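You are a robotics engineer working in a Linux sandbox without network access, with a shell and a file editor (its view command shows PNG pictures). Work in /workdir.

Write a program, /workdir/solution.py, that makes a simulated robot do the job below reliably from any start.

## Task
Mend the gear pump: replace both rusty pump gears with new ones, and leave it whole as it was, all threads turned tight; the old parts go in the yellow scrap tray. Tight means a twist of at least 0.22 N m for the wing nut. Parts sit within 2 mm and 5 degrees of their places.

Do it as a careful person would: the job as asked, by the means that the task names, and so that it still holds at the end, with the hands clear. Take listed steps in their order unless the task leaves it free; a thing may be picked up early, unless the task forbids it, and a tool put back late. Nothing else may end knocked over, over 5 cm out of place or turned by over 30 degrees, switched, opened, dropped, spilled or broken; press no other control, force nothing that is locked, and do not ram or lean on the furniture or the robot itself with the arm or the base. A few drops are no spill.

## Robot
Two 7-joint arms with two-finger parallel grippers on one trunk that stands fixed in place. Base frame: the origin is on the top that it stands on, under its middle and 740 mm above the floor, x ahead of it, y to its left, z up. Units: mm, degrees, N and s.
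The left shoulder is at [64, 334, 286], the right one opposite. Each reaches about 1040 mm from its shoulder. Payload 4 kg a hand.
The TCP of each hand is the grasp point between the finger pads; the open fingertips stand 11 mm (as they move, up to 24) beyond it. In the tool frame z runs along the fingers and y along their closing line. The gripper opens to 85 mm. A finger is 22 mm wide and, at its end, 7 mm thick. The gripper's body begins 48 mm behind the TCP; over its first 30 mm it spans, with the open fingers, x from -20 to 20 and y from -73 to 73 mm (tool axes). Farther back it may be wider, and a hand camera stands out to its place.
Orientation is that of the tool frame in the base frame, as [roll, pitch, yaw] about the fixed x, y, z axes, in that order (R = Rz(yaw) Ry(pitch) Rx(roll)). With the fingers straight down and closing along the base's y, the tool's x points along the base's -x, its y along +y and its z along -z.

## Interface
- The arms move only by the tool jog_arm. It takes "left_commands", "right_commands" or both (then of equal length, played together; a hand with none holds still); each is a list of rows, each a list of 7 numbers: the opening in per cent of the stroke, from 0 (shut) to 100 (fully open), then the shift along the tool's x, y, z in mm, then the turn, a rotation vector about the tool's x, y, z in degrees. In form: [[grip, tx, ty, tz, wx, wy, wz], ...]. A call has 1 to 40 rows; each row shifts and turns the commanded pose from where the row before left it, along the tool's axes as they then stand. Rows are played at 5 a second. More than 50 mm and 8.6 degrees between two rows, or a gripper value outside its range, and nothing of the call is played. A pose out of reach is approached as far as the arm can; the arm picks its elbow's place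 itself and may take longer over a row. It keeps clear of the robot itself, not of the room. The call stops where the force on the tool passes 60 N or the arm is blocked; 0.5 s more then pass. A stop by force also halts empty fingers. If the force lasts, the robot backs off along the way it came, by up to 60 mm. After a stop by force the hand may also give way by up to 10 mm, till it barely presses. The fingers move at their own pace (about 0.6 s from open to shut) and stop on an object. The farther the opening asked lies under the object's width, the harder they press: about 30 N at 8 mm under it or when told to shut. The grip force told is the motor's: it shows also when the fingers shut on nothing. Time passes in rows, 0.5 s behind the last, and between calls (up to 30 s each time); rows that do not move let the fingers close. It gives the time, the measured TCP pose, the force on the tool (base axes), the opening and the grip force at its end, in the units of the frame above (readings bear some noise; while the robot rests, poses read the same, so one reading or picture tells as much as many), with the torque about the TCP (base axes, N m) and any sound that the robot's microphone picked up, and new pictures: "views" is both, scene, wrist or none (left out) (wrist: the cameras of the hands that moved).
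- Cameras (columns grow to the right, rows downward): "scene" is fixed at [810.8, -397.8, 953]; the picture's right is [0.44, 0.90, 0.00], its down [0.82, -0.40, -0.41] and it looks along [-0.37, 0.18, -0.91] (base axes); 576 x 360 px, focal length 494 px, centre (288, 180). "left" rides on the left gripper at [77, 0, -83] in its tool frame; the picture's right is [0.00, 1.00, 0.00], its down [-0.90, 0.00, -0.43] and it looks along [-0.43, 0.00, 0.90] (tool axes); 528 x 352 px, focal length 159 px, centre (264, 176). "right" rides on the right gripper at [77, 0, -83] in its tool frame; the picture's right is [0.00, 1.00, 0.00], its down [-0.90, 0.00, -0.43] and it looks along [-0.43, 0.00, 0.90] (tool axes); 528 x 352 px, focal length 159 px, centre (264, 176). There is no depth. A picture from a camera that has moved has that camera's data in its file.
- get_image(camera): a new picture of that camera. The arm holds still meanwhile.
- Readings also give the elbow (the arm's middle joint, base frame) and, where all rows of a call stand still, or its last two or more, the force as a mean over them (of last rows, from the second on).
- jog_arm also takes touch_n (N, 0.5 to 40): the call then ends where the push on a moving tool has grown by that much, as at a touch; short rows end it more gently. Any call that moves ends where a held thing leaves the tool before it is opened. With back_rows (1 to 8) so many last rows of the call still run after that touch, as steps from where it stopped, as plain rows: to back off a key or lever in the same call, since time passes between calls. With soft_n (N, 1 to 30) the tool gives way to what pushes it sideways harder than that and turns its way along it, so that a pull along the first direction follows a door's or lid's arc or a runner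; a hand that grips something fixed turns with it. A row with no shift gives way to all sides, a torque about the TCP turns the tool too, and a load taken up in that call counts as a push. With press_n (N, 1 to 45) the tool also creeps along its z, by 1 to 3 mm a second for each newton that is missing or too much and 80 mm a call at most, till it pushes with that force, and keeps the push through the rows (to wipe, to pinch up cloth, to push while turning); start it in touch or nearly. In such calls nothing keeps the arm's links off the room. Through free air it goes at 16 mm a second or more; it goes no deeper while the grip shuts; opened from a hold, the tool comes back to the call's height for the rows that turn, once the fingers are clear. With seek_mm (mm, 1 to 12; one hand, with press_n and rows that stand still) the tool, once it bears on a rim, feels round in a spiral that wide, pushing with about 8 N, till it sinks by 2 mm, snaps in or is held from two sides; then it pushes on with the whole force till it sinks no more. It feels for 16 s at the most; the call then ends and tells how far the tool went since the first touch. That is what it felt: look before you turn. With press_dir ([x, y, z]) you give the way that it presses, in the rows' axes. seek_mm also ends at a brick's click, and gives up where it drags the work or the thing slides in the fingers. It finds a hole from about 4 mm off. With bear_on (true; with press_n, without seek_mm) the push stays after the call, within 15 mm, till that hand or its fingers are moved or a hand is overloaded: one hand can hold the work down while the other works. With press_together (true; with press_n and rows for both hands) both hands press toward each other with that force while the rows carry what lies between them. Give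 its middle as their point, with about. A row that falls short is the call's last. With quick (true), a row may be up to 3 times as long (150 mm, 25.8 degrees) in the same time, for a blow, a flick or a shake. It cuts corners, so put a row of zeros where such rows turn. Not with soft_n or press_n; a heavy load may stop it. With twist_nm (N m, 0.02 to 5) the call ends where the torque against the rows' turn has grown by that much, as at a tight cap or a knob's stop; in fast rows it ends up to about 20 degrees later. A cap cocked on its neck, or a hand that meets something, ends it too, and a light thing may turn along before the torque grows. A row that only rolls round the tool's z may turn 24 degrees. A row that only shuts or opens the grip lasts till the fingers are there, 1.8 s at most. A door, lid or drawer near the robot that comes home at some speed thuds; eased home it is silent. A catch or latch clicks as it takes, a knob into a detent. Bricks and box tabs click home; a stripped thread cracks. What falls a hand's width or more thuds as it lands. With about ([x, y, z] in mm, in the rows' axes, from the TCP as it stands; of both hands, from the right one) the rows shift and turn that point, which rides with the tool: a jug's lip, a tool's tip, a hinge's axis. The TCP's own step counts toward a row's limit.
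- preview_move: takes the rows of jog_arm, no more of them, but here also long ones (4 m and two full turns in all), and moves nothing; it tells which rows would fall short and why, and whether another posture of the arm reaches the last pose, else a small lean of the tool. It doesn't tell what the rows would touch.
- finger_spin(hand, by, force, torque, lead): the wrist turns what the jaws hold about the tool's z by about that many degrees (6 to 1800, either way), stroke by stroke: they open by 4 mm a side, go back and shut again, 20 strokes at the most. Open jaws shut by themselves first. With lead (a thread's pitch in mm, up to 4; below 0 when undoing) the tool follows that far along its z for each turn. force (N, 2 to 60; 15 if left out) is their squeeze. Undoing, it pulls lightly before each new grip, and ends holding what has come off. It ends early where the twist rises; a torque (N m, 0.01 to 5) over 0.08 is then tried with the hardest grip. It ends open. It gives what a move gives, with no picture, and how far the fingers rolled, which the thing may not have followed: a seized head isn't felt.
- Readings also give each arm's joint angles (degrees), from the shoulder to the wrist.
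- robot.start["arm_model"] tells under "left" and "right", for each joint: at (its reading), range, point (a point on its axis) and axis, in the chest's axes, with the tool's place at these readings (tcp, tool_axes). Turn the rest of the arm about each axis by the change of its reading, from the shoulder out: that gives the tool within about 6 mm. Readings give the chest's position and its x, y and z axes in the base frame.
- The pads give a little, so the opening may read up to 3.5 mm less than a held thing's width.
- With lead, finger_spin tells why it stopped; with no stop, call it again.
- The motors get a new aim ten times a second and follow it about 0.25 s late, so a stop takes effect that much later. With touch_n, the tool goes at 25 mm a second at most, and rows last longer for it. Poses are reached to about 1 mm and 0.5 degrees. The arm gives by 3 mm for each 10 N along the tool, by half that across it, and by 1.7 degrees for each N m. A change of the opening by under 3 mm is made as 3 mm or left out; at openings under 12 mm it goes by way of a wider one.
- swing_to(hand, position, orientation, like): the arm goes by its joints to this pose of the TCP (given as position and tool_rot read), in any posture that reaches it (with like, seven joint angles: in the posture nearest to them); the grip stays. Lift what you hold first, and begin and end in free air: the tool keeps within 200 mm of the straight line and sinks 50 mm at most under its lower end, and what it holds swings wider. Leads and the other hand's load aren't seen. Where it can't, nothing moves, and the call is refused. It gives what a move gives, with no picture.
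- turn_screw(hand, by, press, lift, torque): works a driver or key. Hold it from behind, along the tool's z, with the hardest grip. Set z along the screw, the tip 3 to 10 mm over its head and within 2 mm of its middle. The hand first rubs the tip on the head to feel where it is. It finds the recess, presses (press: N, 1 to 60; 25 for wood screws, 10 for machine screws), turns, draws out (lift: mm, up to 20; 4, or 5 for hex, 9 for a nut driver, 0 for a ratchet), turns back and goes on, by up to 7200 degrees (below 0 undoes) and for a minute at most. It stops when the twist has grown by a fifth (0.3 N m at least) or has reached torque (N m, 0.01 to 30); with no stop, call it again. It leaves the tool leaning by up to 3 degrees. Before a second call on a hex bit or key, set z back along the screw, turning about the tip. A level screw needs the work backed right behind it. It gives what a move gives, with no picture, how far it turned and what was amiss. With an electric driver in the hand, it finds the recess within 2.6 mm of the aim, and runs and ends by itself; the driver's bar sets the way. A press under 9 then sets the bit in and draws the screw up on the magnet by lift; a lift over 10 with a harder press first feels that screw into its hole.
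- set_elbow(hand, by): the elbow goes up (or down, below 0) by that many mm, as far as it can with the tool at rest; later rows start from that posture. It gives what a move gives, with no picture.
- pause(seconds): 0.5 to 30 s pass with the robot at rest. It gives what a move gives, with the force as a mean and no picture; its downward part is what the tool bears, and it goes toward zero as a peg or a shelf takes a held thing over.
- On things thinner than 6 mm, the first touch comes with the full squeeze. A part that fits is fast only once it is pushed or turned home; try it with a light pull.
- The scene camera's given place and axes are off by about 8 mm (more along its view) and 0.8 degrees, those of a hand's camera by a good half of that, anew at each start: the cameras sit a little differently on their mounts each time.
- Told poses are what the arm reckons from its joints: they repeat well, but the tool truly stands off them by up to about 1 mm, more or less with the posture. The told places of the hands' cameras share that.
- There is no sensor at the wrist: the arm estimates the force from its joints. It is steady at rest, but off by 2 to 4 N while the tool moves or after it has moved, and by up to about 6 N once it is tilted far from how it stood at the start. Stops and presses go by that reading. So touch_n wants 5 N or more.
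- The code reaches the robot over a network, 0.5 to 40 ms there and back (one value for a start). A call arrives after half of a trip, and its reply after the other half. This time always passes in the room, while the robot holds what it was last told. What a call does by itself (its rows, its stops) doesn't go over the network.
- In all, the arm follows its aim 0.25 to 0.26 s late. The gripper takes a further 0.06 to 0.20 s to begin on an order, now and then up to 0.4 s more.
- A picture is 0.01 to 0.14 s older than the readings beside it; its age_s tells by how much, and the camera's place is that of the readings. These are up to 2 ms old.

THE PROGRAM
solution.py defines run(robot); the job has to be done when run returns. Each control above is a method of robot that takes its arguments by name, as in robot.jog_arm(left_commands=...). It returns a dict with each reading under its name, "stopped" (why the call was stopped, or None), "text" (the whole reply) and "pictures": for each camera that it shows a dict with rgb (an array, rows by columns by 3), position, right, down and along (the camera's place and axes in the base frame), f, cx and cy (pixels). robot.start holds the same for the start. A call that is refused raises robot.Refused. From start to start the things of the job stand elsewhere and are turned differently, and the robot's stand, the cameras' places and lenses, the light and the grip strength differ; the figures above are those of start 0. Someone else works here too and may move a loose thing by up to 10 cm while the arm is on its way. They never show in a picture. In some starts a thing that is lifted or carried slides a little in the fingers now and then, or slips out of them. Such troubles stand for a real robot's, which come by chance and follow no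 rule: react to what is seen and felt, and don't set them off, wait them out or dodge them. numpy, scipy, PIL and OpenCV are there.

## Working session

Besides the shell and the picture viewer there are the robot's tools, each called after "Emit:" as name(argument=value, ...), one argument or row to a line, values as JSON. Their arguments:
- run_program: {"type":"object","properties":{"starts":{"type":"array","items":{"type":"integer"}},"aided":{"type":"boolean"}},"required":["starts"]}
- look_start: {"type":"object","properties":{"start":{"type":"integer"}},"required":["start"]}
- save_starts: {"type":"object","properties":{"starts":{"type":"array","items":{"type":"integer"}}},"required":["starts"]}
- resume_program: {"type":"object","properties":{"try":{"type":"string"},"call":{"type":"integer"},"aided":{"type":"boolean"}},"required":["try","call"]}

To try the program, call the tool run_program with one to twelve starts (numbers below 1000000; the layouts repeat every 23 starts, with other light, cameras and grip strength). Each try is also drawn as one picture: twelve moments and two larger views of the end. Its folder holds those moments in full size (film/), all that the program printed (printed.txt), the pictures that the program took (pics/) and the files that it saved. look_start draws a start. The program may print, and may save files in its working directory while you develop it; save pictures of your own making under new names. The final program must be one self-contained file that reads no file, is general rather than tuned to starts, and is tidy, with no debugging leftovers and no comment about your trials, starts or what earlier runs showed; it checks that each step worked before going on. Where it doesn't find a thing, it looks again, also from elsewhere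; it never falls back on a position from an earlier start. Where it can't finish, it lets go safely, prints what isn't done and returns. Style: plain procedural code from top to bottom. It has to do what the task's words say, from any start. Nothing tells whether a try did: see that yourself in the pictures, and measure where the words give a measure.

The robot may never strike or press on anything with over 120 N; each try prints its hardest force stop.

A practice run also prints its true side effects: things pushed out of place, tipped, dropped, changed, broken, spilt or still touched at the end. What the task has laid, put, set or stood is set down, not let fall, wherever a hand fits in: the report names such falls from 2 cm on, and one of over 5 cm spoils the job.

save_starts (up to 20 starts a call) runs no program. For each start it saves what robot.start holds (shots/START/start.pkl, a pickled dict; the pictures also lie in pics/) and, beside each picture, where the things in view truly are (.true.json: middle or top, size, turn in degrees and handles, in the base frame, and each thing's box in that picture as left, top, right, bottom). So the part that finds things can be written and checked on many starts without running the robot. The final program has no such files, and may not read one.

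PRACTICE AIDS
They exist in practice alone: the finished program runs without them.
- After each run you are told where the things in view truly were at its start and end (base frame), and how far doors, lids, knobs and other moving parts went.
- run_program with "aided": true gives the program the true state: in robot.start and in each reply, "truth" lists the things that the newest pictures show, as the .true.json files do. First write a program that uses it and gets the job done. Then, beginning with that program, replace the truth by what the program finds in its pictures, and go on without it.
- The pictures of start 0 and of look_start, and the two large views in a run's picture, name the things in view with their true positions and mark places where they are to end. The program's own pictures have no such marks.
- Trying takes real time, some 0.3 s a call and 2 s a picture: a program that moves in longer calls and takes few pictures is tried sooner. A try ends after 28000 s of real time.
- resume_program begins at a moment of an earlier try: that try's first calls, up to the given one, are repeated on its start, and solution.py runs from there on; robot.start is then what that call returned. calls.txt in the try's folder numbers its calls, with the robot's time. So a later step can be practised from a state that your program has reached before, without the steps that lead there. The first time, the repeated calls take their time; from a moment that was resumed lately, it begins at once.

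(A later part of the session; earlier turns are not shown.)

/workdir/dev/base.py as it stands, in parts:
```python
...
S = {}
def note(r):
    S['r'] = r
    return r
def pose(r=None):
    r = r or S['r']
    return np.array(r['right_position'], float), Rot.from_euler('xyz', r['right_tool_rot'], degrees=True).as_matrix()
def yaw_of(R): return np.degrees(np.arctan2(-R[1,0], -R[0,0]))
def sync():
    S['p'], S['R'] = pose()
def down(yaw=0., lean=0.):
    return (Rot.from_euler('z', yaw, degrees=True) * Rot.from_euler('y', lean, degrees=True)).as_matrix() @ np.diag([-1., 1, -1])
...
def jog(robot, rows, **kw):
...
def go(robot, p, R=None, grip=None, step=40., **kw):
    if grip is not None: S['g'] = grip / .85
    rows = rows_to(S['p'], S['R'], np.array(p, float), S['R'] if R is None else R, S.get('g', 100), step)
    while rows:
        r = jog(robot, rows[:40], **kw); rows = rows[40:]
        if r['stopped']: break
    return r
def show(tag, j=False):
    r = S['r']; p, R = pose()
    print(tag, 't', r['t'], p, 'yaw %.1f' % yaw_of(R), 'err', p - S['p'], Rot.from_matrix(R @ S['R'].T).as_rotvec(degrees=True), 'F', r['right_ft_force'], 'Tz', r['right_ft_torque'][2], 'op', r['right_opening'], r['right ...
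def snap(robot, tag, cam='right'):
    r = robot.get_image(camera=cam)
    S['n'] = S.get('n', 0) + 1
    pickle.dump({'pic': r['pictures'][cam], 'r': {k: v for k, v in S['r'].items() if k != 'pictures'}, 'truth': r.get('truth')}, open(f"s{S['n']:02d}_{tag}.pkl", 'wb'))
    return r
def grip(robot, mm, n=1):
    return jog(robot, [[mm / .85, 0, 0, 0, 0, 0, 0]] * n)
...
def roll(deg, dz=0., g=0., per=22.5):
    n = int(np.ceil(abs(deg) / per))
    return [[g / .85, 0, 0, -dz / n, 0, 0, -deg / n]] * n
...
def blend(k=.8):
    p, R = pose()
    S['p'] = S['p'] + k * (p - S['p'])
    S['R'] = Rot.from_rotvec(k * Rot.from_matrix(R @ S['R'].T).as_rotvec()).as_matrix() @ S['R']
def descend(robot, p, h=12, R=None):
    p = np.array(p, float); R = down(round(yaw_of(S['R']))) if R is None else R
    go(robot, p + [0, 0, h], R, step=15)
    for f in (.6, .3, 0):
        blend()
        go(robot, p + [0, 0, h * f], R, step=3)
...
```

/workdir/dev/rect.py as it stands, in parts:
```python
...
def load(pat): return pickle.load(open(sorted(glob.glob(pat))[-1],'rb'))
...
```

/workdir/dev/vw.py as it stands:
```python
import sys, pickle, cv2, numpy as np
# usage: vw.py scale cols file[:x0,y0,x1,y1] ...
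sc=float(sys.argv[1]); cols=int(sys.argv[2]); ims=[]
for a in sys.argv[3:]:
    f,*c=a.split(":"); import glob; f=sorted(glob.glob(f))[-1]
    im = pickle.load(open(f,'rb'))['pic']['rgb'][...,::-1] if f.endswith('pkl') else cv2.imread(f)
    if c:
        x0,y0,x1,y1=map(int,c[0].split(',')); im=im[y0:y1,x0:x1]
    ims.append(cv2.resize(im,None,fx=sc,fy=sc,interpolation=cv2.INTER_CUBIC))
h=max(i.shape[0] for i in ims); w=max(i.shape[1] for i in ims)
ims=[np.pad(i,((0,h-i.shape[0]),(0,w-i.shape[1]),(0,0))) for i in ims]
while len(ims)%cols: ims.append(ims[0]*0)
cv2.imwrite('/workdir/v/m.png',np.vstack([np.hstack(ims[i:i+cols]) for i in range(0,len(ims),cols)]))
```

```bash
cd /workdir
cat > dev/a1.py <<'EOF'
class Lost(Exception): pass
def things(robot, tag, cam='right'):
    r = snap(robot, tag, cam); S['T'] = r['truth']; return r['truth']
def near(T, name, p):
    c = [t for t in T if name in t['name']]
    return min(c, key=lambda t: np.linalg.norm(np.array(t.get('centre', t.get('top')))[:len(p)] - p)) if c else None
def extra():
    return [l for l in S['r']['text'].split('\n') if not l.startswith(('left_', 'right_', 'chest', 't:', 'right joints allow'))]
def mv(robot, p, R=None, **kw):
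    r = go(robot, p, R, **kw)
    if r['stopped'] or np.linalg.norm(pose()[0] - S['p']) > 5 or extra():
        show('MOVE TROUBLE', True); print(extra())
        if r['stopped'] or np.linalg.norm(pose()[0] - S['p']) > 5: raise Lost()
    blend(.4)
def inhand(robot, name, tag):
    p, R = pose(); t = near(things(robot, tag), name, p)
    d = R.T @ (np.array(t['centre']) - p)
    ref = S.get('ref')
    if tag.startswith('held'): S['ref'] = ref = (d, t['tilt'])
    flag = np.abs(d - ref[0]).max() > 1.3 or abs(t['tilt'] - ref[1]) > 1
    if flag or tag.startswith('held'): print('   SLID' if flag else '   ', tag, name, d, 'tilt', t['tilt'], 'yaw', round(t['yaw'] - yaw_of(R)), 'op', S['r']['right_opening'], 't', S['r']['t'])
    return t
def turn_to(robot, yaw):
    d = yaw - S['yaw']; S['yaw'] = yaw
    if abs(d) > .5: jog(robot, roll(d, g=S['g'] * .85))
    if S['r']['stopped']: show('TURN TROUBLE'); print(extra()); raise Lost()
def pick(robot, name, guess, dz, op, yawf, H=150):
    mv(robot, [*S['p'][:2], max(H, S['p'][2])], grip=op); mv(robot, [*guess, H])
    for k in range(3):
        t = near(things(robot, 'hover'), name, guess)
        if np.linalg.norm(np.array(t['centre'][:2]) - guess) < 6: break
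        print('MOVED', name, guess, t, S['r']['t']); guess = np.array(t['centre'][:2]); mv(robot, [*guess, H])
    c = t['centre']; turn_to(robot, yawf(t['yaw'])); z = t['foot_top_z'][0] + dz
    descend(robot, [c[0], c[1], z + 30], h=8, R=down(S['yaw'])); t2 = near(things(robot, 'pre'), name, c)
    if np.linalg.norm(np.array(t2['centre']) - c) > 2: print('MOVED LATE', name, c, t2, S['r']['t']); return pick(robot, name, np.array(t2['centre'][:2]), dz, op, yawf, H)
    descend(robot, [c[0], c[1], z], R=down(S['yaw'])); grip(robot, 0)
    t2 = inhand(robot, name, 'held')
    if np.linalg.norm(np.array(t2['centre']) - c) > 3: print('MOVED LATEST', name, c, t2, S['r']['t']); raise Lost()
    return t
def carry(robot, name, xy, yaw, H):
    mv(robot, [*S['p'][:2], S['p'][2] + 30], step=5); mv(robot, [*S['p'][:2], max(H, S['p'][2])]); inhand(robot, name, 'up')
    turn_to(robot, yaw); mv(robot, [*xy, H], down(yaw)); return inhand(robot, name, 'over')
def place(robot, name, xy, zb, rise, op):
    t = near(S['T'], name, pose()[0]); p = pose()[0]; off = p[2] - t['foot_top_z'][0]
    descend(robot, [*xy, zb + off + rise], R=down(S['yaw'])); inhand(robot, name, 'low')
    r = go(robot, [*xy, zb + off - 5], step=2, touch_n=8); short = pose()[0][2] - off - zb
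    t = near(things(robot, 'set'), name, pose()[0]); print('  placed', name, 'short %.1f' % short, t['centre'], t['tilt'], t['yaw'], t['foot_top_z'], 't', r['t'])
    if short > 2.5 or 'force' not in (r['stopped'] or ''): show('PLACE TROUBLE'); print(extra()); raise Lost()
    if op: grip(robot, op); mv(robot, S['p'] + [0, 0, 45], step=15); things(robot, 'after')
def wrap(a, m): return (a + m / 2) % m - m / 2
def job(robot):
    note(robot.start)
    robot.jog_arm(left_commands=[[100, 0, 0, -40, 0, 0, 0]] * 2 + [[100, 0, 45, 0, 0, 0, 0]] * 7)
    note(robot.swing_to(hand='right', position=[500, -300, 300], orientation=[180, 0, 180], like=[-15, 30, -30, 95, 20, 65, 140])); sync(); S['yaw'] = 0; show('home', True)
    mv(robot, [560, -220, 280], down(0)); T = things(robot, 'survey') + things(robot, 'scene', 'scene')
    P = np.array(near(T, 'body', [0, 0])['centre'][:2]); tray = near(T, 'scrap', [0, 0]); tray = np.array(tray.get('top', tray.get('centre'))[:2])
    G = [np.array(g) for g in {tuple(t['centre'][:2]) for t in T if 'new' in t['name']}]; print(P, tray, G)
    for yaw, d in ((0, (0, -60)), (-90, (-60, -30)), (-180, (0, -60)), (-270, (0, 0))):
        turn_to(robot, yaw); mv(robot, [*(P + d), 150], down(yaw)); things(robot, 'cal')
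    turn_to(robot, 0)
    def free(cands, avoid): return max(cands, key=lambda c: min([70] + [np.linalg.norm(c - a) for a in avoid]))
    for i, g in enumerate(G):
        if g[0] < P[0] - 90 and g[1] > P[1] - 70:
            pick(robot, 'new', g, 57, 30, lambda y: wrap(y, 30), 165)
            G[i] = free([P + d for d in ((0, -110), (70, -110), (140, -140))], G); carry(robot, 'new', G[i], 0, 170); place(robot, 'new', G[i], 12, 8, 30)
    N = []
    for sx in (-43, 43):
        xy = np.array(near(T, 'wing', P + [sx, 0])['centre'][:2])
        mv(robot, [*S['p'][:2], 150], grip=50); turn_to(robot, -180); mv(robot, [*xy, 150], down(-180)); things(robot, 'nut'); descend(robot, [*xy, 112], R=down(-180))
        for i in range(16):
            jog(robot, [[0] * 7] + roll(180, dz=.625))
            if extra(): print(i, extra())
            if i >= 11:
                z0 = pose()[0][2]
                jog(robot, [[0, 0, 0, -2.5, 0, 0, 0], [0] * 7, [0] * 7])
                if pose()[0][2] - z0 > 1.5 and S['r']['right_ft_force'][2] > -4: break
                jog(robot, [[0, 0, 0, 2.5, 0, 0, 0]])
            jog(robot, [[50 / .85] + [0] * 6] + roll(-180, g=50)); blend(.5); S['p'][:2] = S['p'][:2]; go(robot, [*xy, 112 + .625 * (i + 1)], down(-180))
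        S['yaw'] = 0; show('nut off %d' % i, True); inhand(robot, 'wing', 'held')
        spot = free([P + d for d in ((-90, -110), (-30, -130), (30, -110), (90, -140), (-130, -140))], G + N); N.append(spot)
        carry(robot, 'wing', spot, 0, 150); place(robot, 'wing', spot, 12, 6, 30)
    C, W = P + [-165, 62], P + [-165, -22]
    pick(robot, 'cover', P, 24, 70, lambda y: wrap(y, 180)); carry(robot, 'cover', C, 0, 135); place(robot, 'cover', C, 22, 6, 70)
    pick(robot, 'plate', P, 19, 75, lambda y: wrap(y, 180)); carry(robot, 'plate', W, 0, 130); place(robot, 'plate', W, 22, 6, 75)
    for sx in (-15, 15):
        pick(robot, 'rusty', P + [sx, 0], 57, 28, lambda y: 0); t = carry(robot, 'rusty', tray + [0, sx * 1.6], 0, 168)
        t = near(S['T'], 'scrap', tray); t = np.array(t.get('top', t.get('centre'))[:2])
        if np.linalg.norm(t - tray) > 3: print('MOVED tray', tray, t); tray = t; mv(robot, [*(tray + [0, sx * 1.6]), 168]); things(robot, 'over')
        place(robot, 'rusty', tray + [0, sx * 1.6], 16, 8, 30)
    for g, sx, ph in zip(G, (-15, 15), (0, 15)):
        t = pick(robot, 'new', g, 57, 30, lambda y: wrap(y, 30), 165); carry(robot, 'new', P + [sx, 0], -ph, 168)
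        P = np.array(near(S['T'], 'body', P)['centre'][:2]); place(robot, 'new', P + [sx, 0], 31, 33, 28)
    pick(robot, 'plate', W, 19, 75, lambda y: wrap(y, 180)); carry(robot, 'plate', P, 0, 135); place(robot, 'plate', P, 60, 44, 75)
    pick(robot, 'cover', C, 24, 70, lambda y: wrap(y, 180)); carry(robot, 'cover', P, 0, 140); place(robot, 'cover', P, 68, 36, 70)
    for n, sx in zip(N, (-43, 43)):
        xy = P + [sx, 0]
        pick(robot, 'wing', n, 26, 30, lambda y: wrap(y + 20, 180) - 20); carry(robot, 'wing', xy, 0, 150); place(robot, 'wing', xy, 94, 10, 0)
        for i in range(17):
            r = jog(robot, [[0] * 7] + roll(-180, dz=-.625, per=22.5 if i < 10 else 10), twist_nm=.5)
            if r['stopped']:
                show('  stop %d' % i); t = near(things(robot, 'tight'), 'wing', xy); print('     ', t['yaw'], t['foot_top_z'], extra())
                break
            jog(robot, [[50 / .85] + [0] * 6] + roll(180, g=50)); blend(.5); go(robot, [*xy, max(112, 120 - .625 * (i + 1))], down(0))
        tz = []
        for k in range(12):
            tz.append(S['r']['right_ft_torque'][2])
            if tz[-1] > .6: break
            jog(robot, roll(-.5) + [[0] * 7] * 2)
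            if extra(): print(extra())
        y = yaw_of(pose()[1]); S['yaw'] = y if y < 30 else y - 360
        grip(robot, 50); sync(); mv(robot, S['p'] + [0, 0, 40]); turn_to(robot, 0); t = near(things(robot, 'done'), 'wing', xy); print('  tight', tz, 'hand', round(y), 'nut', t['yaw'], t['foot_top_z'])
    mv(robot, [*P, 250]); print('DONE')
def run(robot):
    try: job(robot)
    except Lost:
        print('LOST'); robot.pause(seconds=2)
        for t in things(robot, 'lost', 'scene') + things(robot, 'lost'):
            if t.get('tilt'): print(t)
EOF
cat dev/base.py dev/a1.py > solution.py
```

```text
(no output)
```

Emit:
run_program(
  starts=[1,3],
  aided=true,
)

```text
start 1: the program ran to its end; ended at 452 s after 347 calls; force stops 0; side effects: none; picture: runs/011_start1/film.png
truly, at the start (base frame, mm): new pump gear middle [346.0, -179.0, 37.0], turned 22.0 degrees; new pump gear middle [510.0, -329.0, 37.0], turned -1.0 degrees; bronze wear plate middle [475.0, -183.0, 64.0], turned 0.0 degrees; red pump cover middle [475.0, -183.0, 79.0], turned 0.0 degrees; wing nut middle [432.0, -183.0, 97.0], turned 0.0 degrees; wing nut middle [518.0, -183.0, 97.0], turned 0.0 degrees; scrap top [690.0, -140.0, 16.0], turned 0.0 degrees; gear pump leaflet middle [458.0, 123.0, 133.0], turned -12.0 degrees; red pump body middle [475.0, -183.0, 56.0], turned 0.0 degrees; gear pump job board middle [475.0, -195.0, 11.0], turned 0.0 degrees
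truly, at the end (base frame, mm): new pump gear middle [614.0, -322.0, 37.0], turned 37.0 degrees; new pump gear middle [460.0, -183.0, 56.0], turned 0.0 degrees; bronze wear plate middle [310.0, -205.0, 26.0], turned 0.0 degrees; red pump cover middle [309.0, -121.0, 33.0], turned 0.0 degrees; wing nut middle [384.0, -293.0, 23.0], turned -25.0 degrees; wing nut middle [444.0, -313.0, 23.0], turned 159.0 degrees; rusty pump gear middle [689.0, -163.0, 41.0], turned 1.0 degrees; rusty pump gear middle [690.0, -116.0, 41.0], turned 14.0 degrees; scrap top [690.0, -140.0, 16.0], turned 0.0 degrees; red pump body middle [475.0, -183.0, 56.0], turned 0.0 degrees; gear pump job board middle [475.0, -195.0, 11.0], turned 0.0 degrees; yellow scrap tray middle [690.0, -140.0, 26.0], turned 0.0 degrees; gear pump leaflet middle [458.0, 123.0, 133.0], turned -12.0 degrees
yaw 0 op 12.0 t 420.1
MOVE TROUBLE t 421.9 [ 509.6 -329.5   99.4] yaw -0.8 err [-0.4 -0.5  0.4] [-0.  -0.2  0.2] F [2.5, 0.9, 0.9] Tz -0.06 op 12.0 33.7 [-40.8, 63.1, -79.5, 101.4, 65.0, 75.4, 124.3]   
['the left upper arm leant on something, up to 6 N', 'hardest press of base, trunk or arm so far: 48 N', 'stops so far: 1']
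MOVE TROUBLE t 423.0 [ 509.3 -329.7  168.2] yaw -0.8 err [-0.54 -0.5   0.2 ] [-0.   -0.12  0.12] F [1.7, -0.3, 2.1] Tz 0.05 op 12.0 33.8 [-42.0, 57.1, -84.1, 96.7, 57.8, 81.3, 128.7]   
['the left upper arm leant on something, up to 7 N', 'hardest press of base, trunk or arm so far: 48 N', 'stops so far: 1']
MOVE TROUBLE t 425.0 [ 460.1 -182.6  168.6] yaw 0.1 err [0.1 0.4 0.6] [-0.1 -0.3  0.1] F [1.1, -3.1, 1.5] Tz -0.11 op 12.0 33.8 [-23.7, 53.6, -82.7, 101.1, 55.1, 77.6, 108.9]   
['the left upper arm leant on something, up to 11 N', 'hardest press of base, trunk or arm so far: 48 N', 'stops so far: 1']
  placed new short 0.1 [460.0, -183.0, 56.0] 0 0.0 [31.0, 80.0] t 433.3
MOVE TROUBLE t 435.6 [ 459.7 -182.8  133.7] yaw 0.1 err [-0.3  0.2  1. ] [ 0.  -0.3  0.1] F [-0.6, 0.1, 3.1] Tz -0.05 op 28.1 0.0 [-22.9, 55.8, -79.3, 104.0, 58.3, 73.4, 106.9]   
['the left upper arm leant on something, up to 7 N', 'hardest press of base, trunk or arm so far: 48 N', 'stops so far: 1']
MOVE TROUBLE t 436.9 [ 459.2 -183.1  165.1] yaw 0.1 err [-0.68 -0.18  0.1 ] [ 0.   -0.08  0.06] F [0.3, 0.4, 2.8] Tz 0.04 op 30.7 0.0 [-23.9, 53.9, -82.6, 101.6, 55.5, 77.1, 108.7]   
['the left upper arm leant on something, up to 5 N', 'hardest press of base, trunk or arm so far: 48 N', 'stops so far: 1']
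MOVE TROUBLE t 438.7 [ 615.2 -323.3  164.4] yaw 0.1 err [ 0.2 -0.3 -0.6] [-0.    0.05  0.04] F [0.0, -0.2, 2.8] Tz -0.17 op 30.7 0.0 [-30.5, 63.0, -78.5, 73.8, 61.0, 87.3, 140.2]   
['the left upper arm leant on something, up to 8 N', 'hardest press of base, trunk or arm so far: 48 N', 'stops so far: 1']
    held new [ 0.04  0.51 32.2 ] tilt 1 yaw 30 op 12.0 t 447.9
MOVE TROUBLE t 449.3 [ 614.5 -322.6   94.1] yaw 0.8 err [-0.5  -0.6  -0.03] [-0.2 -0.  -0.2] F [0.9, 0.7, 1.8] Tz -0.18 op 0.0 26.9 [-30.6, 68.4, -75.4, 78.5, 65.7, 81.2, 137.6] stopped in row 6 (right hand): the held thing left the tool; the commanded pose is now the  
['the left upper arm leant on something, up to 6 N', 'hardest press of base, trunk or arm so far: 48 N', 'stops so far: 1', 'stopped in row 6 (right hand): the held thing left the tool; the commanded pose is now the measured one']
LOST

start 3: the program ran to its end; ended at 375 s after 261 calls; force stops 0; side effects: gp worn1 is still touched; picture: runs/011_start3/film.png
truly, at the start (base frame, mm): new pump gear middle [629.0, -322.0, 37.0], turned -148.0 degrees; new pump gear middle [646.0, -257.0, 37.0], turned 142.0 degrees; bronze wear plate middle [525.0, -183.0, 64.0], turned 0.0 degrees; red pump cover middle [525.0, -183.0, 79.0], turned 0.0 degrees; wing nut middle [482.0, -183.0, 97.0], turned 0.0 degrees; wing nut middle [568.0, -183.0, 97.0], turned 0.0 degrees; scrap top [740.0, -140.0, 16.0], turned 0.0 degrees; gear pump leaflet middle [419.0, 117.0, 133.0], turned 3.0 degrees; red pump body middle [525.0, -183.0, 56.0], turned 0.0 degrees; gear pump job board middle [525.0, -195.0, 11.0], turned 0.0 degrees; yellow scrap tray middle [740.0, -140.0, 26.0], turned 0.0 degrees
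truly, at the end (base frame, mm): new pump gear middle [629.0, -322.0, 37.0], turned -148.0 degrees; new pump gear middle [646.0, -257.0, 37.0], turned 142.0 degrees; bronze wear plate middle [360.0, -205.0, 26.0], turned 0.0 degrees; red pump cover middle [360.0, -121.0, 33.0], turned 1.0 degrees; wing nut middle [436.0, -293.0, 23.0], turned 155.0 degrees; wing nut middle [555.0, -293.0, 23.0], turned 157.0 degrees; rusty pump gear middle [740.0, -164.0, 40.0], turned 1.0 degrees; rusty pump gear middle [739.0, -116.0, 41.0], turned 15.0 degrees; scrap top [740.0, -140.0, 16.0], turned 0.0 degrees; yellow scrap tray middle [740.0, -140.0, 26.0], turned 0.0 degrees; red pump body middle [525.0, -184.0, 56.0], turned 0.0 degrees; gear pump job board middle [525.0, -195.0, 11.0], turned 0.0 degrees; gear pump leaflet middle [419.0, 117.0, 133.0], turned 3.0 degrees
-164.3  117.7] yaw -0.3 err [ 0.3  -0.3   0.21] [-0.1  0.1 -0.3] F [-0.2, -1.3, -0.2] Tz -0.01 op 30.1 0.0 [3.9, 75.4, -68.6, 25.6, 64.7, 94.5, 152.0]   
['the left upper arm leant on something, up to 6 N', 'hardest press of base, trunk or arm so far: 49 N', 'stops so far: 1']
MOVE TROUBLE t 351.6 [ 739.5 -163.7  150. ] yaw -0.2 err [-0.62  0.42 -0.  ] [ 0.04 -0.04 -0.08] F [-0.1, 0.2, 1.3] Tz 0.09 op 26.9 0.0 [5.6, 73.5, -68.1, 21.2, 63.8, 97.8, 154.3]   
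['the left upper arm leant on something, up to 7 N', 'hardest press of base, trunk or arm so far: 49 N', 'stops so far: 1']
MOVE TROUBLE t 353.6 [ 540.1 -184.   150.3] yaw -0.3 err [ 0.1 -1.   0.3] [ 0.02 -0.12 -0.15] F [-0.5, 1.1, -0.2] Tz 0.12 op 26.9 0.1 [-19.5, 59.6, -77.7, 87.1, 58.7, 80.9, 118.0]   
['the left upper arm leant on something, up to 10 N', 'hardest press of base, trunk or arm so far: 49 N', 'stops so far: 1']
    held rusty [ 0.53 -0.4  32.2 ] tilt 0 yaw 15 op 12.2 t 361.6
MOVE TROUBLE t 363.4 [ 539.7 -184.2  118.3] yaw -0.1 err [-0.3 -0.2  0.3] [ 0.   0.3 -0.1] F [0.3, 0.7, -0.9] Tz -0.11 op 12.2 33.6 [-19.1, 62.0, -75.5, 89.0, 60.7, 77.9, 117.0]   
['the left upper arm leant on something, up to 5 N', 'hardest press of base, trunk or arm so far: 49 N', 'stops so far: 1']
MOVE TROUBLE t 364.4 [ 539.5 -183.6  167.8] yaw -0.1 err [-0.38  0.48 -0.2 ] [ 0.    0.18 -0.06] F [0.1, 0.2, -1.5] Tz 0.09 op 12.2 33.9 [-19.4, 58.5, -78.7, 85.4, 57.1, 83.0, 119.3]   
['the left upper arm leant on something, up to 5 N', 'hardest press of base, trunk or arm so far: 49 N', 'stops so far: 1']
MOVE TROUBLE t 366.8 [ 738.7 -116.2  167.6] yaw 0.0 err [-1.3 -0.2 -0.4] [-0.2 -0.4 -0. ] F [-0.3, 1.6, -1.7] Tz -0.12 op 12.2 33.3 [17.2, 75.4, -65.8, 2.4, 65.6, 103.3, 160.6]   
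['the left upper arm leant on something, up to 7 N', 'hardest press of base, trunk or arm so far: 49 N', 'stops so far: 1']
  placed rusty short -0.5 [739.0, -116.0, 41.0] 1 15.0 [16.0, 65.0] t 372.9
PLACE TROUBLE t 372.9 [ 739.6 -116.    73.1] yaw -0.1 err [-0.4  0.   4.5] [ 0.2 -0.1 -0.1] F [-1.2, 0.2, 4.7] Tz 0.16 op 12.2 33.3    
['the left upper arm leant on something, up to 5 N', 'hardest press of base, trunk or arm so far: 49 N', 'stops so far: 1']
LOST
{'name': 'rusty pump gear', 'centre': [739.0, -116.0, 41.0], 'size': [34.0, 34.0, 49.0], 'yaw': 15.0, 'tilt': 1, 'foot_top_z': [16.0, 65.0]}
{'name': 'rusty pump gear', 'centre': [739.0, -116.0, 41.0], 'size': [34.0, 34.0, 49.0], 'yaw': 15.0, 'tilt': 1, 'foot_top_z': [16.0, 65.0]}
```

```bash
cd /workdir; for d in $(ls -d runs/* | tail -2); do echo == $d; grep -v '^    held' $d/printed.txt | cut -c1-220 | head -40; done
```

```text
== runs/011_start1
home t 18.5 [ 500.1 -300.   299.8] yaw -0.1 err [0. 0. 0.] [0. 0. 0.] F [1.9, -0.1, 1.9] Tz 0.0 op 85.3 0.0 [-31.7, 28.8, -57.1, 83.4, 24.2, 80.9, 153.9]   
MOVE TROUBLE t 19.8 [ 559.6 -219.7  279.8] yaw -0.1 err [-0.4  0.3 -0.2] [-0.1  0.2 -0.1] F [0.0, -2.2, 2.3] Tz -0.11 op 85.3 0.1 [-14.3, 38.1, -52.1, 71.3, 29.4, 84.1, 145.4]   
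['the left upper arm leant on something, up to 20 N', 'hardest press of base, trunk or arm so far: 48 N', 'stops so far: 1']
[ 475. -183.] [ 690. -140.] [array([ 510., -329.]), array([ 346., -179.])]
MOVE TROUBLE t 21.2 [ 474.9 -242.9  150.1] yaw -0.1 err [-0.1  0.1  0.1] [-0.1  0.  -0.1] F [0.4, -0.8, 2.7] Tz 0.03 op 85.3 0.0 [-21.5, 36.1, -50.7, 103.1, 33.1, 56.9, 137.1]   
['the left upper arm leant on something, up to 19 N', 'hardest press of base, trunk or arm so far: 48 N', 'stops so far: 1']
MOVE TROUBLE t 23.9 [ 414.4 -213.5  150.1] yaw -89.8 err [-0.6 -0.5  0.1] [ 0.3 -0.3  0.2] F [1.8, -0.8, 2.4] Tz -0.06 op 85.3 0.0 [30.7, 20.6, 16.7, 114.5, -8.4, 45.6, 81.0]   
['the left upper arm leant on something, up to 20 N', 'hardest press of base, trunk or arm so far: 48 N', 'stops so far: 1']
MOVE TROUBLE t 26.4 [ 475.5 -242.9  149.8] yaw -179.7 err [ 0.5  0.1 -0.2] [0.2 0.1 0.3] F [0.3, -1.1, 4.3] Tz -0.11 op 85.3 0.1 [57.8, 47.8, 79.3, 105.9, -50.3, 71.7, 37.5]   
['the left upper arm leant on something, up to 21 N', 'hardest press of base, trunk or arm so far: 48 N', 'stops so far: 1']
MOVE TROUBLE t 29.3 [ 475.2 -182.7  150.2] yaw 90.0 err [0.2 0.3 0.2] [-0.2 -0.1  0. ] F [1.4, -1.8, 3.6] Tz 0.02 op 85.3 0.1 [65.9, 64.3, 97.0, 103.0, -63.3, 90.2, -51.1]   
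['the left upper arm leant on something, up to 20 N', 'hardest press of base, trunk or arm so far: 48 N', 'stops so far: 1']
MOVE TROUBLE t 34.5 [ 475.3 -182.5  165.1] yaw -0.2 err [0.22 0.38 0.1 ] [ 0.28 -0.16 -0.2 ] F [1.7, -1.2, 1.8] Tz -0.09 op 29.6 0.1 [-22.5, 50.9, -76.6, 98.8, 51.8, 73.8, 113.8]   
['the left upper arm leant on something, up to 12 N', 'hardest press of base, trunk or arm so far: 48 N', 'stops so far: 1']
MOVE TROUBLE t 35.9 [ 345.  -179.8  164.5] yaw -0.2 err [-1.  -0.8 -0.5] [ 0.07 -0.3  -0.12] F [1.2, -0.5, 1.8] Tz 0.06 op 29.6 0.1 [-26.6, 41.4, -84.2, 119.9, 47.3, 64.3, 99.3]   
['the left upper arm leant on something, up to 19 N', 'hardest press of base, trunk or arm so far: 48 N', 'stops so far: 1']
MOVE TROUBLE t 46.8 [ 345.7 -179.7   99.2] yaw -8.2 err [-0.3 -0.7  0.2] [ 0.07 -0.21 -0.2 ] F [1.3, -0.5, 3.7] Tz -0.03 op 12.0 33.7 [-19.6, 44.8, -71.9, 124.9, 55.9, 54.1, 85.4]   
['the left upper arm leant on something, up to 14 N', 'hardest press of base, trunk or arm so far: 48 N', 'stops so far: 1']
MOVE TROUBLE t 47.8 [ 345.9 -178.8  170.8] yaw -8.2 err [0.02 0.48 0.8 ] [-0.06 -0.11 -0.12] F [1.5, 0.4, 2.5] Tz -0.1 op 12.0 33.9 [-26.7, 39.0, -82.6, 118.8, 44.4, 63.5, 94.5]   
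['the left upper arm leant on something, up to 18 N', 'hardest press of base, trunk or arm so far: 48 N', 'stops so far: 1']
MOVE TROUBLE t 50.8 [ 615.4 -323.   168.8] yaw -0.1 err [ 0.4  0.  -1.2] [-0.1  0.1 -0.1] F [1.5, 1.3, 0.8] Tz -0.02 op 12.0 33.8 [-29.5, 60.1, -73.7, 73.0, 56.7, 85.1, 142.3]   
['the left upper arm leant on something, up to 15 N', 'hardest press of base, trunk or arm so far: 48 N', 'stops so far: 1']
  placed new short -0.1 [615.0, -322.0, 37.0] 0 31.0 [12.0, 61.0] t 57.5
MOVE TROUBLE t 59.7 [ 615.3 -323.5  115.2] yaw 0.3 err [ 0.3  -0.5   0.48] [0.1 0.1 0.3] F [0.3, 1.0, 2.3] Tz 0.02 op 29.9 0.1 [-29.8, 63.5, -70.7, 77.1, 59.3, 79.2, 140.6]   
['the left upper arm leant on something, up to 10 N', 'hardest press of base, trunk or arm so far: 48 N', 'stops so far: 1']
MOVE TROUBLE t 61.0 [ 615.3 -323.4  149.6] yaw 0.3 err [ 0.18 -0.2  -0.4 ] [0.06 0.06 0.18] F [3.2, 0.4, 1.2] Tz -0.11 op 49.9 0.1 [-29.7, 60.9, -71.9, 74.7, 56.8, 82.3, 142.4]   
['the left upper arm leant on something, up to 10 N', 'hardest press of base, trunk or arm so far: 48 N', 'stops so far: 1']
MOVE TROUBLE t 65.5 [ 431.7 -182.8  149. ] yaw -179.9 err [-0.3  0.2 -1. ] [ 0.  -0.5  0.1] F [0.5, -1.9, 3.3] Tz -0.04 op 49.9 0.1 [67.3, 38.2, 70.2, 111.1, -41.7, 60.9, 21.2]   
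['the left upper arm leant on something, up to 17 N', 'hardest press of base, trunk or arm so far: 48 N', 'stops so far: 1']
0 ['the left upper arm leant on something, up to 16 N', 'hardest press of base, trunk or arm so far: 48 N', 'stops so far: 1']
1 ['the left upper arm leant on something, up to 18 N', 'hardest press of base, trunk or arm so far: 48 N', 'stops so far: 1']
2 ['the left upper arm leant on something, up to 18 N', 'hardest press of base, trunk or arm so far: 48 N', 'stops so far: 1']
3 ['the left upper arm leant on something, up to 18 N', 'hardest press of base, trunk or arm so far: 48 N', 'stops so far: 1']
4 ['the left upper arm leant on something, up to 19 N', 'hardest press of base, trunk or arm so far: 48 N', 'stops so far: 1']
5 ['the left upper arm leant on something, up to 18 N', 'hardest press of base, trunk or arm so far: 48 N', 'stops so far: 1']
6 ['the left upper arm leant on something, up to 19 N', 'hardest press of base, trunk or arm so far: 48 N', 'stops so far: 1']
7 ['the left upper arm leant on something, up to 17 N', 'hardest press of base, trunk or arm so far: 48 N', 'stops so far: 1']
8 ['the left upper arm leant on something, up to 17 N', 'hardest press of base, trunk or arm so far: 48 N', 'stops so far: 1']
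9 ['the left upper arm leant on something, up to 19 N', 'hardest press of base, trunk or arm so far: 48 N', 'stops so far: 1']
10 ['the left upper arm leant on something, up to 18 N', 'hardest press of base, trunk or arm so far: 48 N', 'stops so far: 1']
== runs/011_start3
home t 18.7 [ 500.  -300.1  299.7] yaw -0.0 err [0. 0. 0.] [0. 0. 0.] F [0.3, -0.2, 0.1] Tz 0.1 op 85.1 0.1 [-31.8, 28.8, -57.0, 83.5, 24.0, 80.9, 154.3]   
MOVE TROUBLE t 20.6 [ 560.1 -220.8  281.1] yaw 0.0 err [ 0.1 -0.8  1.1] [-0.2 -0.3 -0. ] F [0.4, 0.4, -0.5] Tz 0.01 op 85.1 0.0 [-14.5, 37.7, -52.0, 71.7, 29.4, 83.6, 145.6]   
['the left upper arm leant on something, up to 19 N', 'hardest press of base, trunk or arm so far: 49 N', 'stops so far: 1']
[ 525. -183.] [ 740. -140.] [array([ 646., -257.]), array([ 629., -322.])]
MOVE TROUBLE t 22.7 [ 525.6 -242.3  148.9] yaw -0.1 err [ 0.6  0.7 -1.1] [ 0.1 -0.1 -0.1] F [0.0, -0.1, 0.9] Tz -0.06 op 85.1 0.1 [-18.9, 41.2, -48.9, 93.6, 34.3, 61.3, 140.0]   
['the left upper arm leant on something, up to 16 N', 'hardest press of base, trunk or arm so far: 49 N', 'stops so far: 1']
MOVE TROUBLE t 25.2 [ 465.  -212.6  149.9] yaw -89.9 err [-0.   0.4 -0.1] [-0.1 -0.3  0.1] F [-2.3, -0.5, 0.9] Tz 0.18 op 85.1 0.1 [29.3, 26.1, 18.3, 105.7, -10.2, 49.6, 83.9]   
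['the left upper arm leant on something, up to 17 N', 'hardest press of base, trunk or arm so far: 49 N', 'stops so far: 1']
MOVE TROUBLE t 27.9 [ 525.2 -243.4  150. ] yaw -179.9 err [ 0.2 -0.4  0. ] [-0.   0.1  0.1] F [-1.4, 1.0, 1.2] Tz 0.02 op 85.1 0.1 [52.8, 54.7, 81.1, 96.3, -55.1, 79.2, 37.3]   
['the left upper arm leant on something, up to 20 N', 'hardest press of base, trunk or arm so far: 49 N', 'stops so far: 1']
MOVE TROUBLE t 31.0 [ 524.9 -182.8  150. ] yaw 90.1 err [-0.1  0.2  0. ] [-0.2 -0.2  0.1] F [-0.7, 0.9, 0.7] Tz 0.13 op 85.1 0.0 [59.6, 67.7, 96.6, 93.5, -67.2, 94.5, -53.7]   
['the left upper arm leant on something, up to 18 N', 'hardest press of base, trunk or arm so far: 49 N', 'stops so far: 1']
MOVE TROUBLE t 36.2 [ 525.2 -183.2  149.3] yaw 0.2 err [ 0.24 -0.28 -0.7 ] [ 0.28 -0.02  0.16] F [-0.1, 1.2, 1.2] Tz 0.06 op 50.6 0.1 [-18.9, 53.5, -70.3, 90.4, 51.9, 73.8, 120.8]   
['the left upper arm leant on something, up to 11 N', 'hardest press of base, trunk or arm so far: 49 N', 'stops so far: 1']
MOVE TROUBLE t 41.4 [ 482.6 -182.3  150.7] yaw -180.0 err [0.6 0.7 0.7] [-0.1  0.2  0. ] F [-1.0, 0.3, -0.2] Tz -0.03 op 50.6 0.0 [59.5, 42.6, 66.6, 101.1, -42.6, 66.2, 20.5]   
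['the left upper arm leant on something, up to 20 N', 'hardest press of base, trunk or arm so far: 49 N', 'stops so far: 1']
0 ['the left upper arm leant on something, up to 19 N', 'hardest press of base, trunk or arm so far: 49 N', 'stops so far: 1']
1 ['the left upper arm leant on something, up to 17 N', 'hardest press of base, trunk or arm so far: 49 N', 'stops so far: 1']
2 ['the left upper arm leant on something, up to 20 N', 'hardest press of base, trunk or arm so far: 49 N', 'stops so far: 1']
3 ['the left upper arm leant on something, up to 20 N', 'hardest press of base, trunk or arm so far: 49 N', 'stops so far: 1']
4 ['the left upper arm leant on something, up to 20 N', 'hardest press of base, trunk or arm so far: 49 N', 'stops so far: 1']
5 ['the left upper arm leant on something, up to 18 N', 'hardest press of base, trunk or arm so far: 49 N', 'stops so far: 1']
6 ['the left upper arm leant on something, up to 19 N', 'hardest press of base, trunk or arm so far: 49 N', 'stops so far: 1']
7 ['the left upper arm leant on something, up to 18 N', 'hardest press of base, trunk or arm so far: 49 N', 'stops so far: 1']
8 ['the left upper arm leant on something, up to 19 N', 'hardest press of base, trunk or arm so far: 49 N', 'stops so far: 1']
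9 ['the left upper arm leant on something, up to 19 N', 'hardest press of base, trunk or arm so far: 49 N', 'stops so far: 1']
10 ['the left upper arm leant on something, up to 21 N', 'hardest press of base, trunk or arm so far: 49 N', 'stops so far: 1']
11 ['the left upper arm leant on something, up to 18 N', 'hardest press of base, trunk or arm so far: 49 N', 'stops so far: 1']
12 ['the left upper arm leant on something, up to 19 N', 'hardest press of base, trunk or arm so far: 49 N', 'stops so far: 1']
nut off 12 t 140.3 [ 482.1 -183.9  122.3] yaw 0.2 err [ 0.1  -0.9  -0.33] [-0.   0.1  0.2] F [-0.3, 0.4, -1.0] Tz -0.15 op 16.0 34.0 [-19.6, 51.5, -68.1, 100.4, 52.2, 66.5, 115.4]   
MOVE TROUBLE t 142.1 [ 481.9 -183.8  152.6] yaw 0.2 err [-0.1  -0.8  -0.03] [-0.   0.1  0.2] F [-0.9, 0.6, 0.2] Tz -0.02 op 16.0 34.1 [-20.5, 49.0, -70.3, 98.3, 49.2, 69.8, 117.5]   
['the left upper arm leant on something, up to 16 N', 'hardest press of base, trunk or arm so far: 49 N', 'stops so far: 1']
MOVE TROUBLE t 142.8 [ 482.  -183.8  152.7] yaw 0.2 err [ 0.04 -0.48  0.08] [-0.    0.06  0.12] F [-0.8, 0.6, 0.2] Tz -0.03 op 16.0 33.4 [-20.5, 49.1, -70.3, 98.2, 49.2, 69.8, 117.6]   
['the left upper arm leant on something, up to 14 N', 'hardest press of base, trunk or arm so far: 49 N', 'stops so far: 1']
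MOVE TROUBLE t 144.0 [ 434.9 -292.9  150.7] yaw 0.2 err [-0.1  0.1  0.7] [-0.1  0.2  0.2] F [-0.3, 0.3, 0.5] Tz 0.16 op 16.0 22.2 [-41.3, 45.5, -76.4, 111.4, 49.5, 65.9, 124.8]   
['the left upper arm leant on something, up to 25 N', 'hardest press of base, trunk or arm so far: 49 N', 'stops so far: 1']
   SLID over wing [-0.15 -0.08 13.7 ] tilt 1 yaw 155 op 16.0 t 144.0
   SLID low wing [-0.03 -0.35 13.3 ] tilt 1 yaw 155 op 16.0 t 149.4
  placed wing short -0.2 [436.0, -293.0, 23.0] 1 155.0 [12.0, 34.0] t 151.3
MOVE TROUBLE t 153.6 [ 435.2 -292.8   82. ] yaw 0.2 err [0.2  0.2  0.49] [ 0.2 -0.4  0.2] F [-0.8, 0.8, -0.4] Tz -0.11 op 29.4 0.1 [-37.0, 50.6, -67.9, 116.4, 58.7, 56.8, 118.2]   
```

```bash
cd /workdir
for d in runs/011_start1 runs/011_start3; do echo == $d; grep -E 'SLID|MOVED|placed|LOST|left the tool' $d/printed.txt | cut -c1-130 | head -30; head -3 $d/calls.txt; done
python3 -c "
import pickle,glob
for d in ['runs/011_start1','runs/011_start3']:
    r=pickle.load(open(sorted(glob.glob(d+'/s01*'))[0],'rb'))['r']; print(r['left_position'],r['left_joint angles'],r['left_elbow'],r['left_ft_force'])
for i in range(23):
    s=pickle.load(open(f'shots/{i}/start.pkl','rb')); print(i,s['left_position'],s['left_joint angles'],s['left_elbow']) if i in (0,1,2,3,8,10) else None
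"
python3 dev/vw.py 1.2 2 runs/011_start1/film/01* shots/18/pics/000_scene.png shots/1/pics/000_left.png shots/14/pics/000_scene.png
```

```text
== runs/011_start1
  placed new short -0.1 [615.0, -322.0, 37.0] 0 31.0 [12.0, 61.0] t 57.5
  placed wing short -0.4 [384.0, -293.0, 23.0] 0 -25.0 [12.0, 34.0] t 188.2
  placed wing short -0.1 [444.0, -313.0, 23.0] 0 159.0 [12.0, 34.0] t 310.3
  placed cover short 0.6 [309.0, -121.0, 33.0] 0 0.0 [22.0, 43.0] t 333.6
  placed plate short 0.1 [310.0, -205.0, 26.0] 0 0.0 [22.0, 30.0] t 357.5
  placed rusty short -0.2 [690.0, -163.0, 41.0] 0 1.0 [16.0, 65.0] t 381.0
  placed rusty short -0.3 [690.0, -115.0, 41.0] 1 14.0 [16.0, 65.0] t 405.9
  placed new short 0.1 [460.0, -183.0, 56.0] 0 0.0 [31.0, 80.0] t 433.3
MOVE TROUBLE t 449.3 [ 614.5 -322.6   94.1] yaw 0.8 err [-0.5  -0.6  -0.03] [-0.2 -0.  -0.2] F [0.9, 0.7, 1.8] Tz -0.18 op 0.0 26.
['the left upper arm leant on something, up to 6 N', 'hardest press of base, trunk or arm so far: 48 N', 'stops so far: 1', 'stopp
LOST
1 2.7 s jog_arm
2 18.5 s swing_to
3 19.8 s jog_arm
== runs/011_start3
   SLID over wing [-0.15 -0.08 13.7 ] tilt 1 yaw 155 op 16.0 t 144.0
   SLID low wing [-0.03 -0.35 13.3 ] tilt 1 yaw 155 op 16.0 t 149.4
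  placed wing short -0.2 [436.0, -293.0, 23.0] 1 155.0 [12.0, 34.0] t 151.3
  placed wing short 0.2 [555.0, -293.0, 23.0] 0 157.0 [12.0, 34.0] t 275.7
  placed cover short -0.7 [360.0, -121.0, 33.0] 0 1.0 [22.0, 43.0] t 300.3
  placed plate short -0.4 [360.0, -205.0, 26.0] 0 0.0 [22.0, 30.0] t 324.3
  placed rusty short 0.4 [740.0, -163.0, 41.0] 0 1.0 [16.0, 65.0] t 348.4
  placed rusty short -0.5 [739.0, -116.0, 41.0] 1 15.0 [16.0, 65.0] t 372.9
LOST
1 2.9 s jog_arm
2 18.7 s swing_to
3 20.6 s jog_arm
[457.4, 343.9, 465.3] [-22.4, 15.0, -29.9, 62.0, 7.6, 104.8, 175.7] [154.9, 376.1, 693.0] [-0.4, 1.1, -1.6]
[457.2, 343.5, 468.5] [-22.3, 15.0, -30.0, 61.2, 7.7, 105.4, 175.5] [155.9, 376.1, 692.9] [-2.0, -1.6, 0.5]
0 [459.6, -3.1, 384.5] [40.7, 29.7, 2.1, 52.6, -1.1, 97.7, 141.1] [222.0, 198.0, 651.1]
1 [457.8, 43.1, 384.6] [25.1, 26.2, -19.5, 59.7, 8.5, 95.3, 138.1] [229.0, 257.2, 663.9]
2 [543.3, -11.9, 324.6] [31.6, 42.1, -10.1, 42.0, 6.8, 96.2, 141.6] [302.0, 187.0, 599.1]
3 [457.7, 46.6, 388.4] [30.5, 25.0, -8.7, 59.8, 3.6, 95.5, 141.9] [214.9, 245.0, 667.8]
8 [543.4, -5.2, 327.4] [31.1, 41.4, -9.7, 42.8, 6.5, 96.2, 142.3] [300.0, 191.1, 602.1]
10 [455.9, 62.4, 368.6] [25.2, 23.7, -14.5, 66.0, 5.7, 90.9, 141.5] [213.9, 264.2, 672.0]
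```

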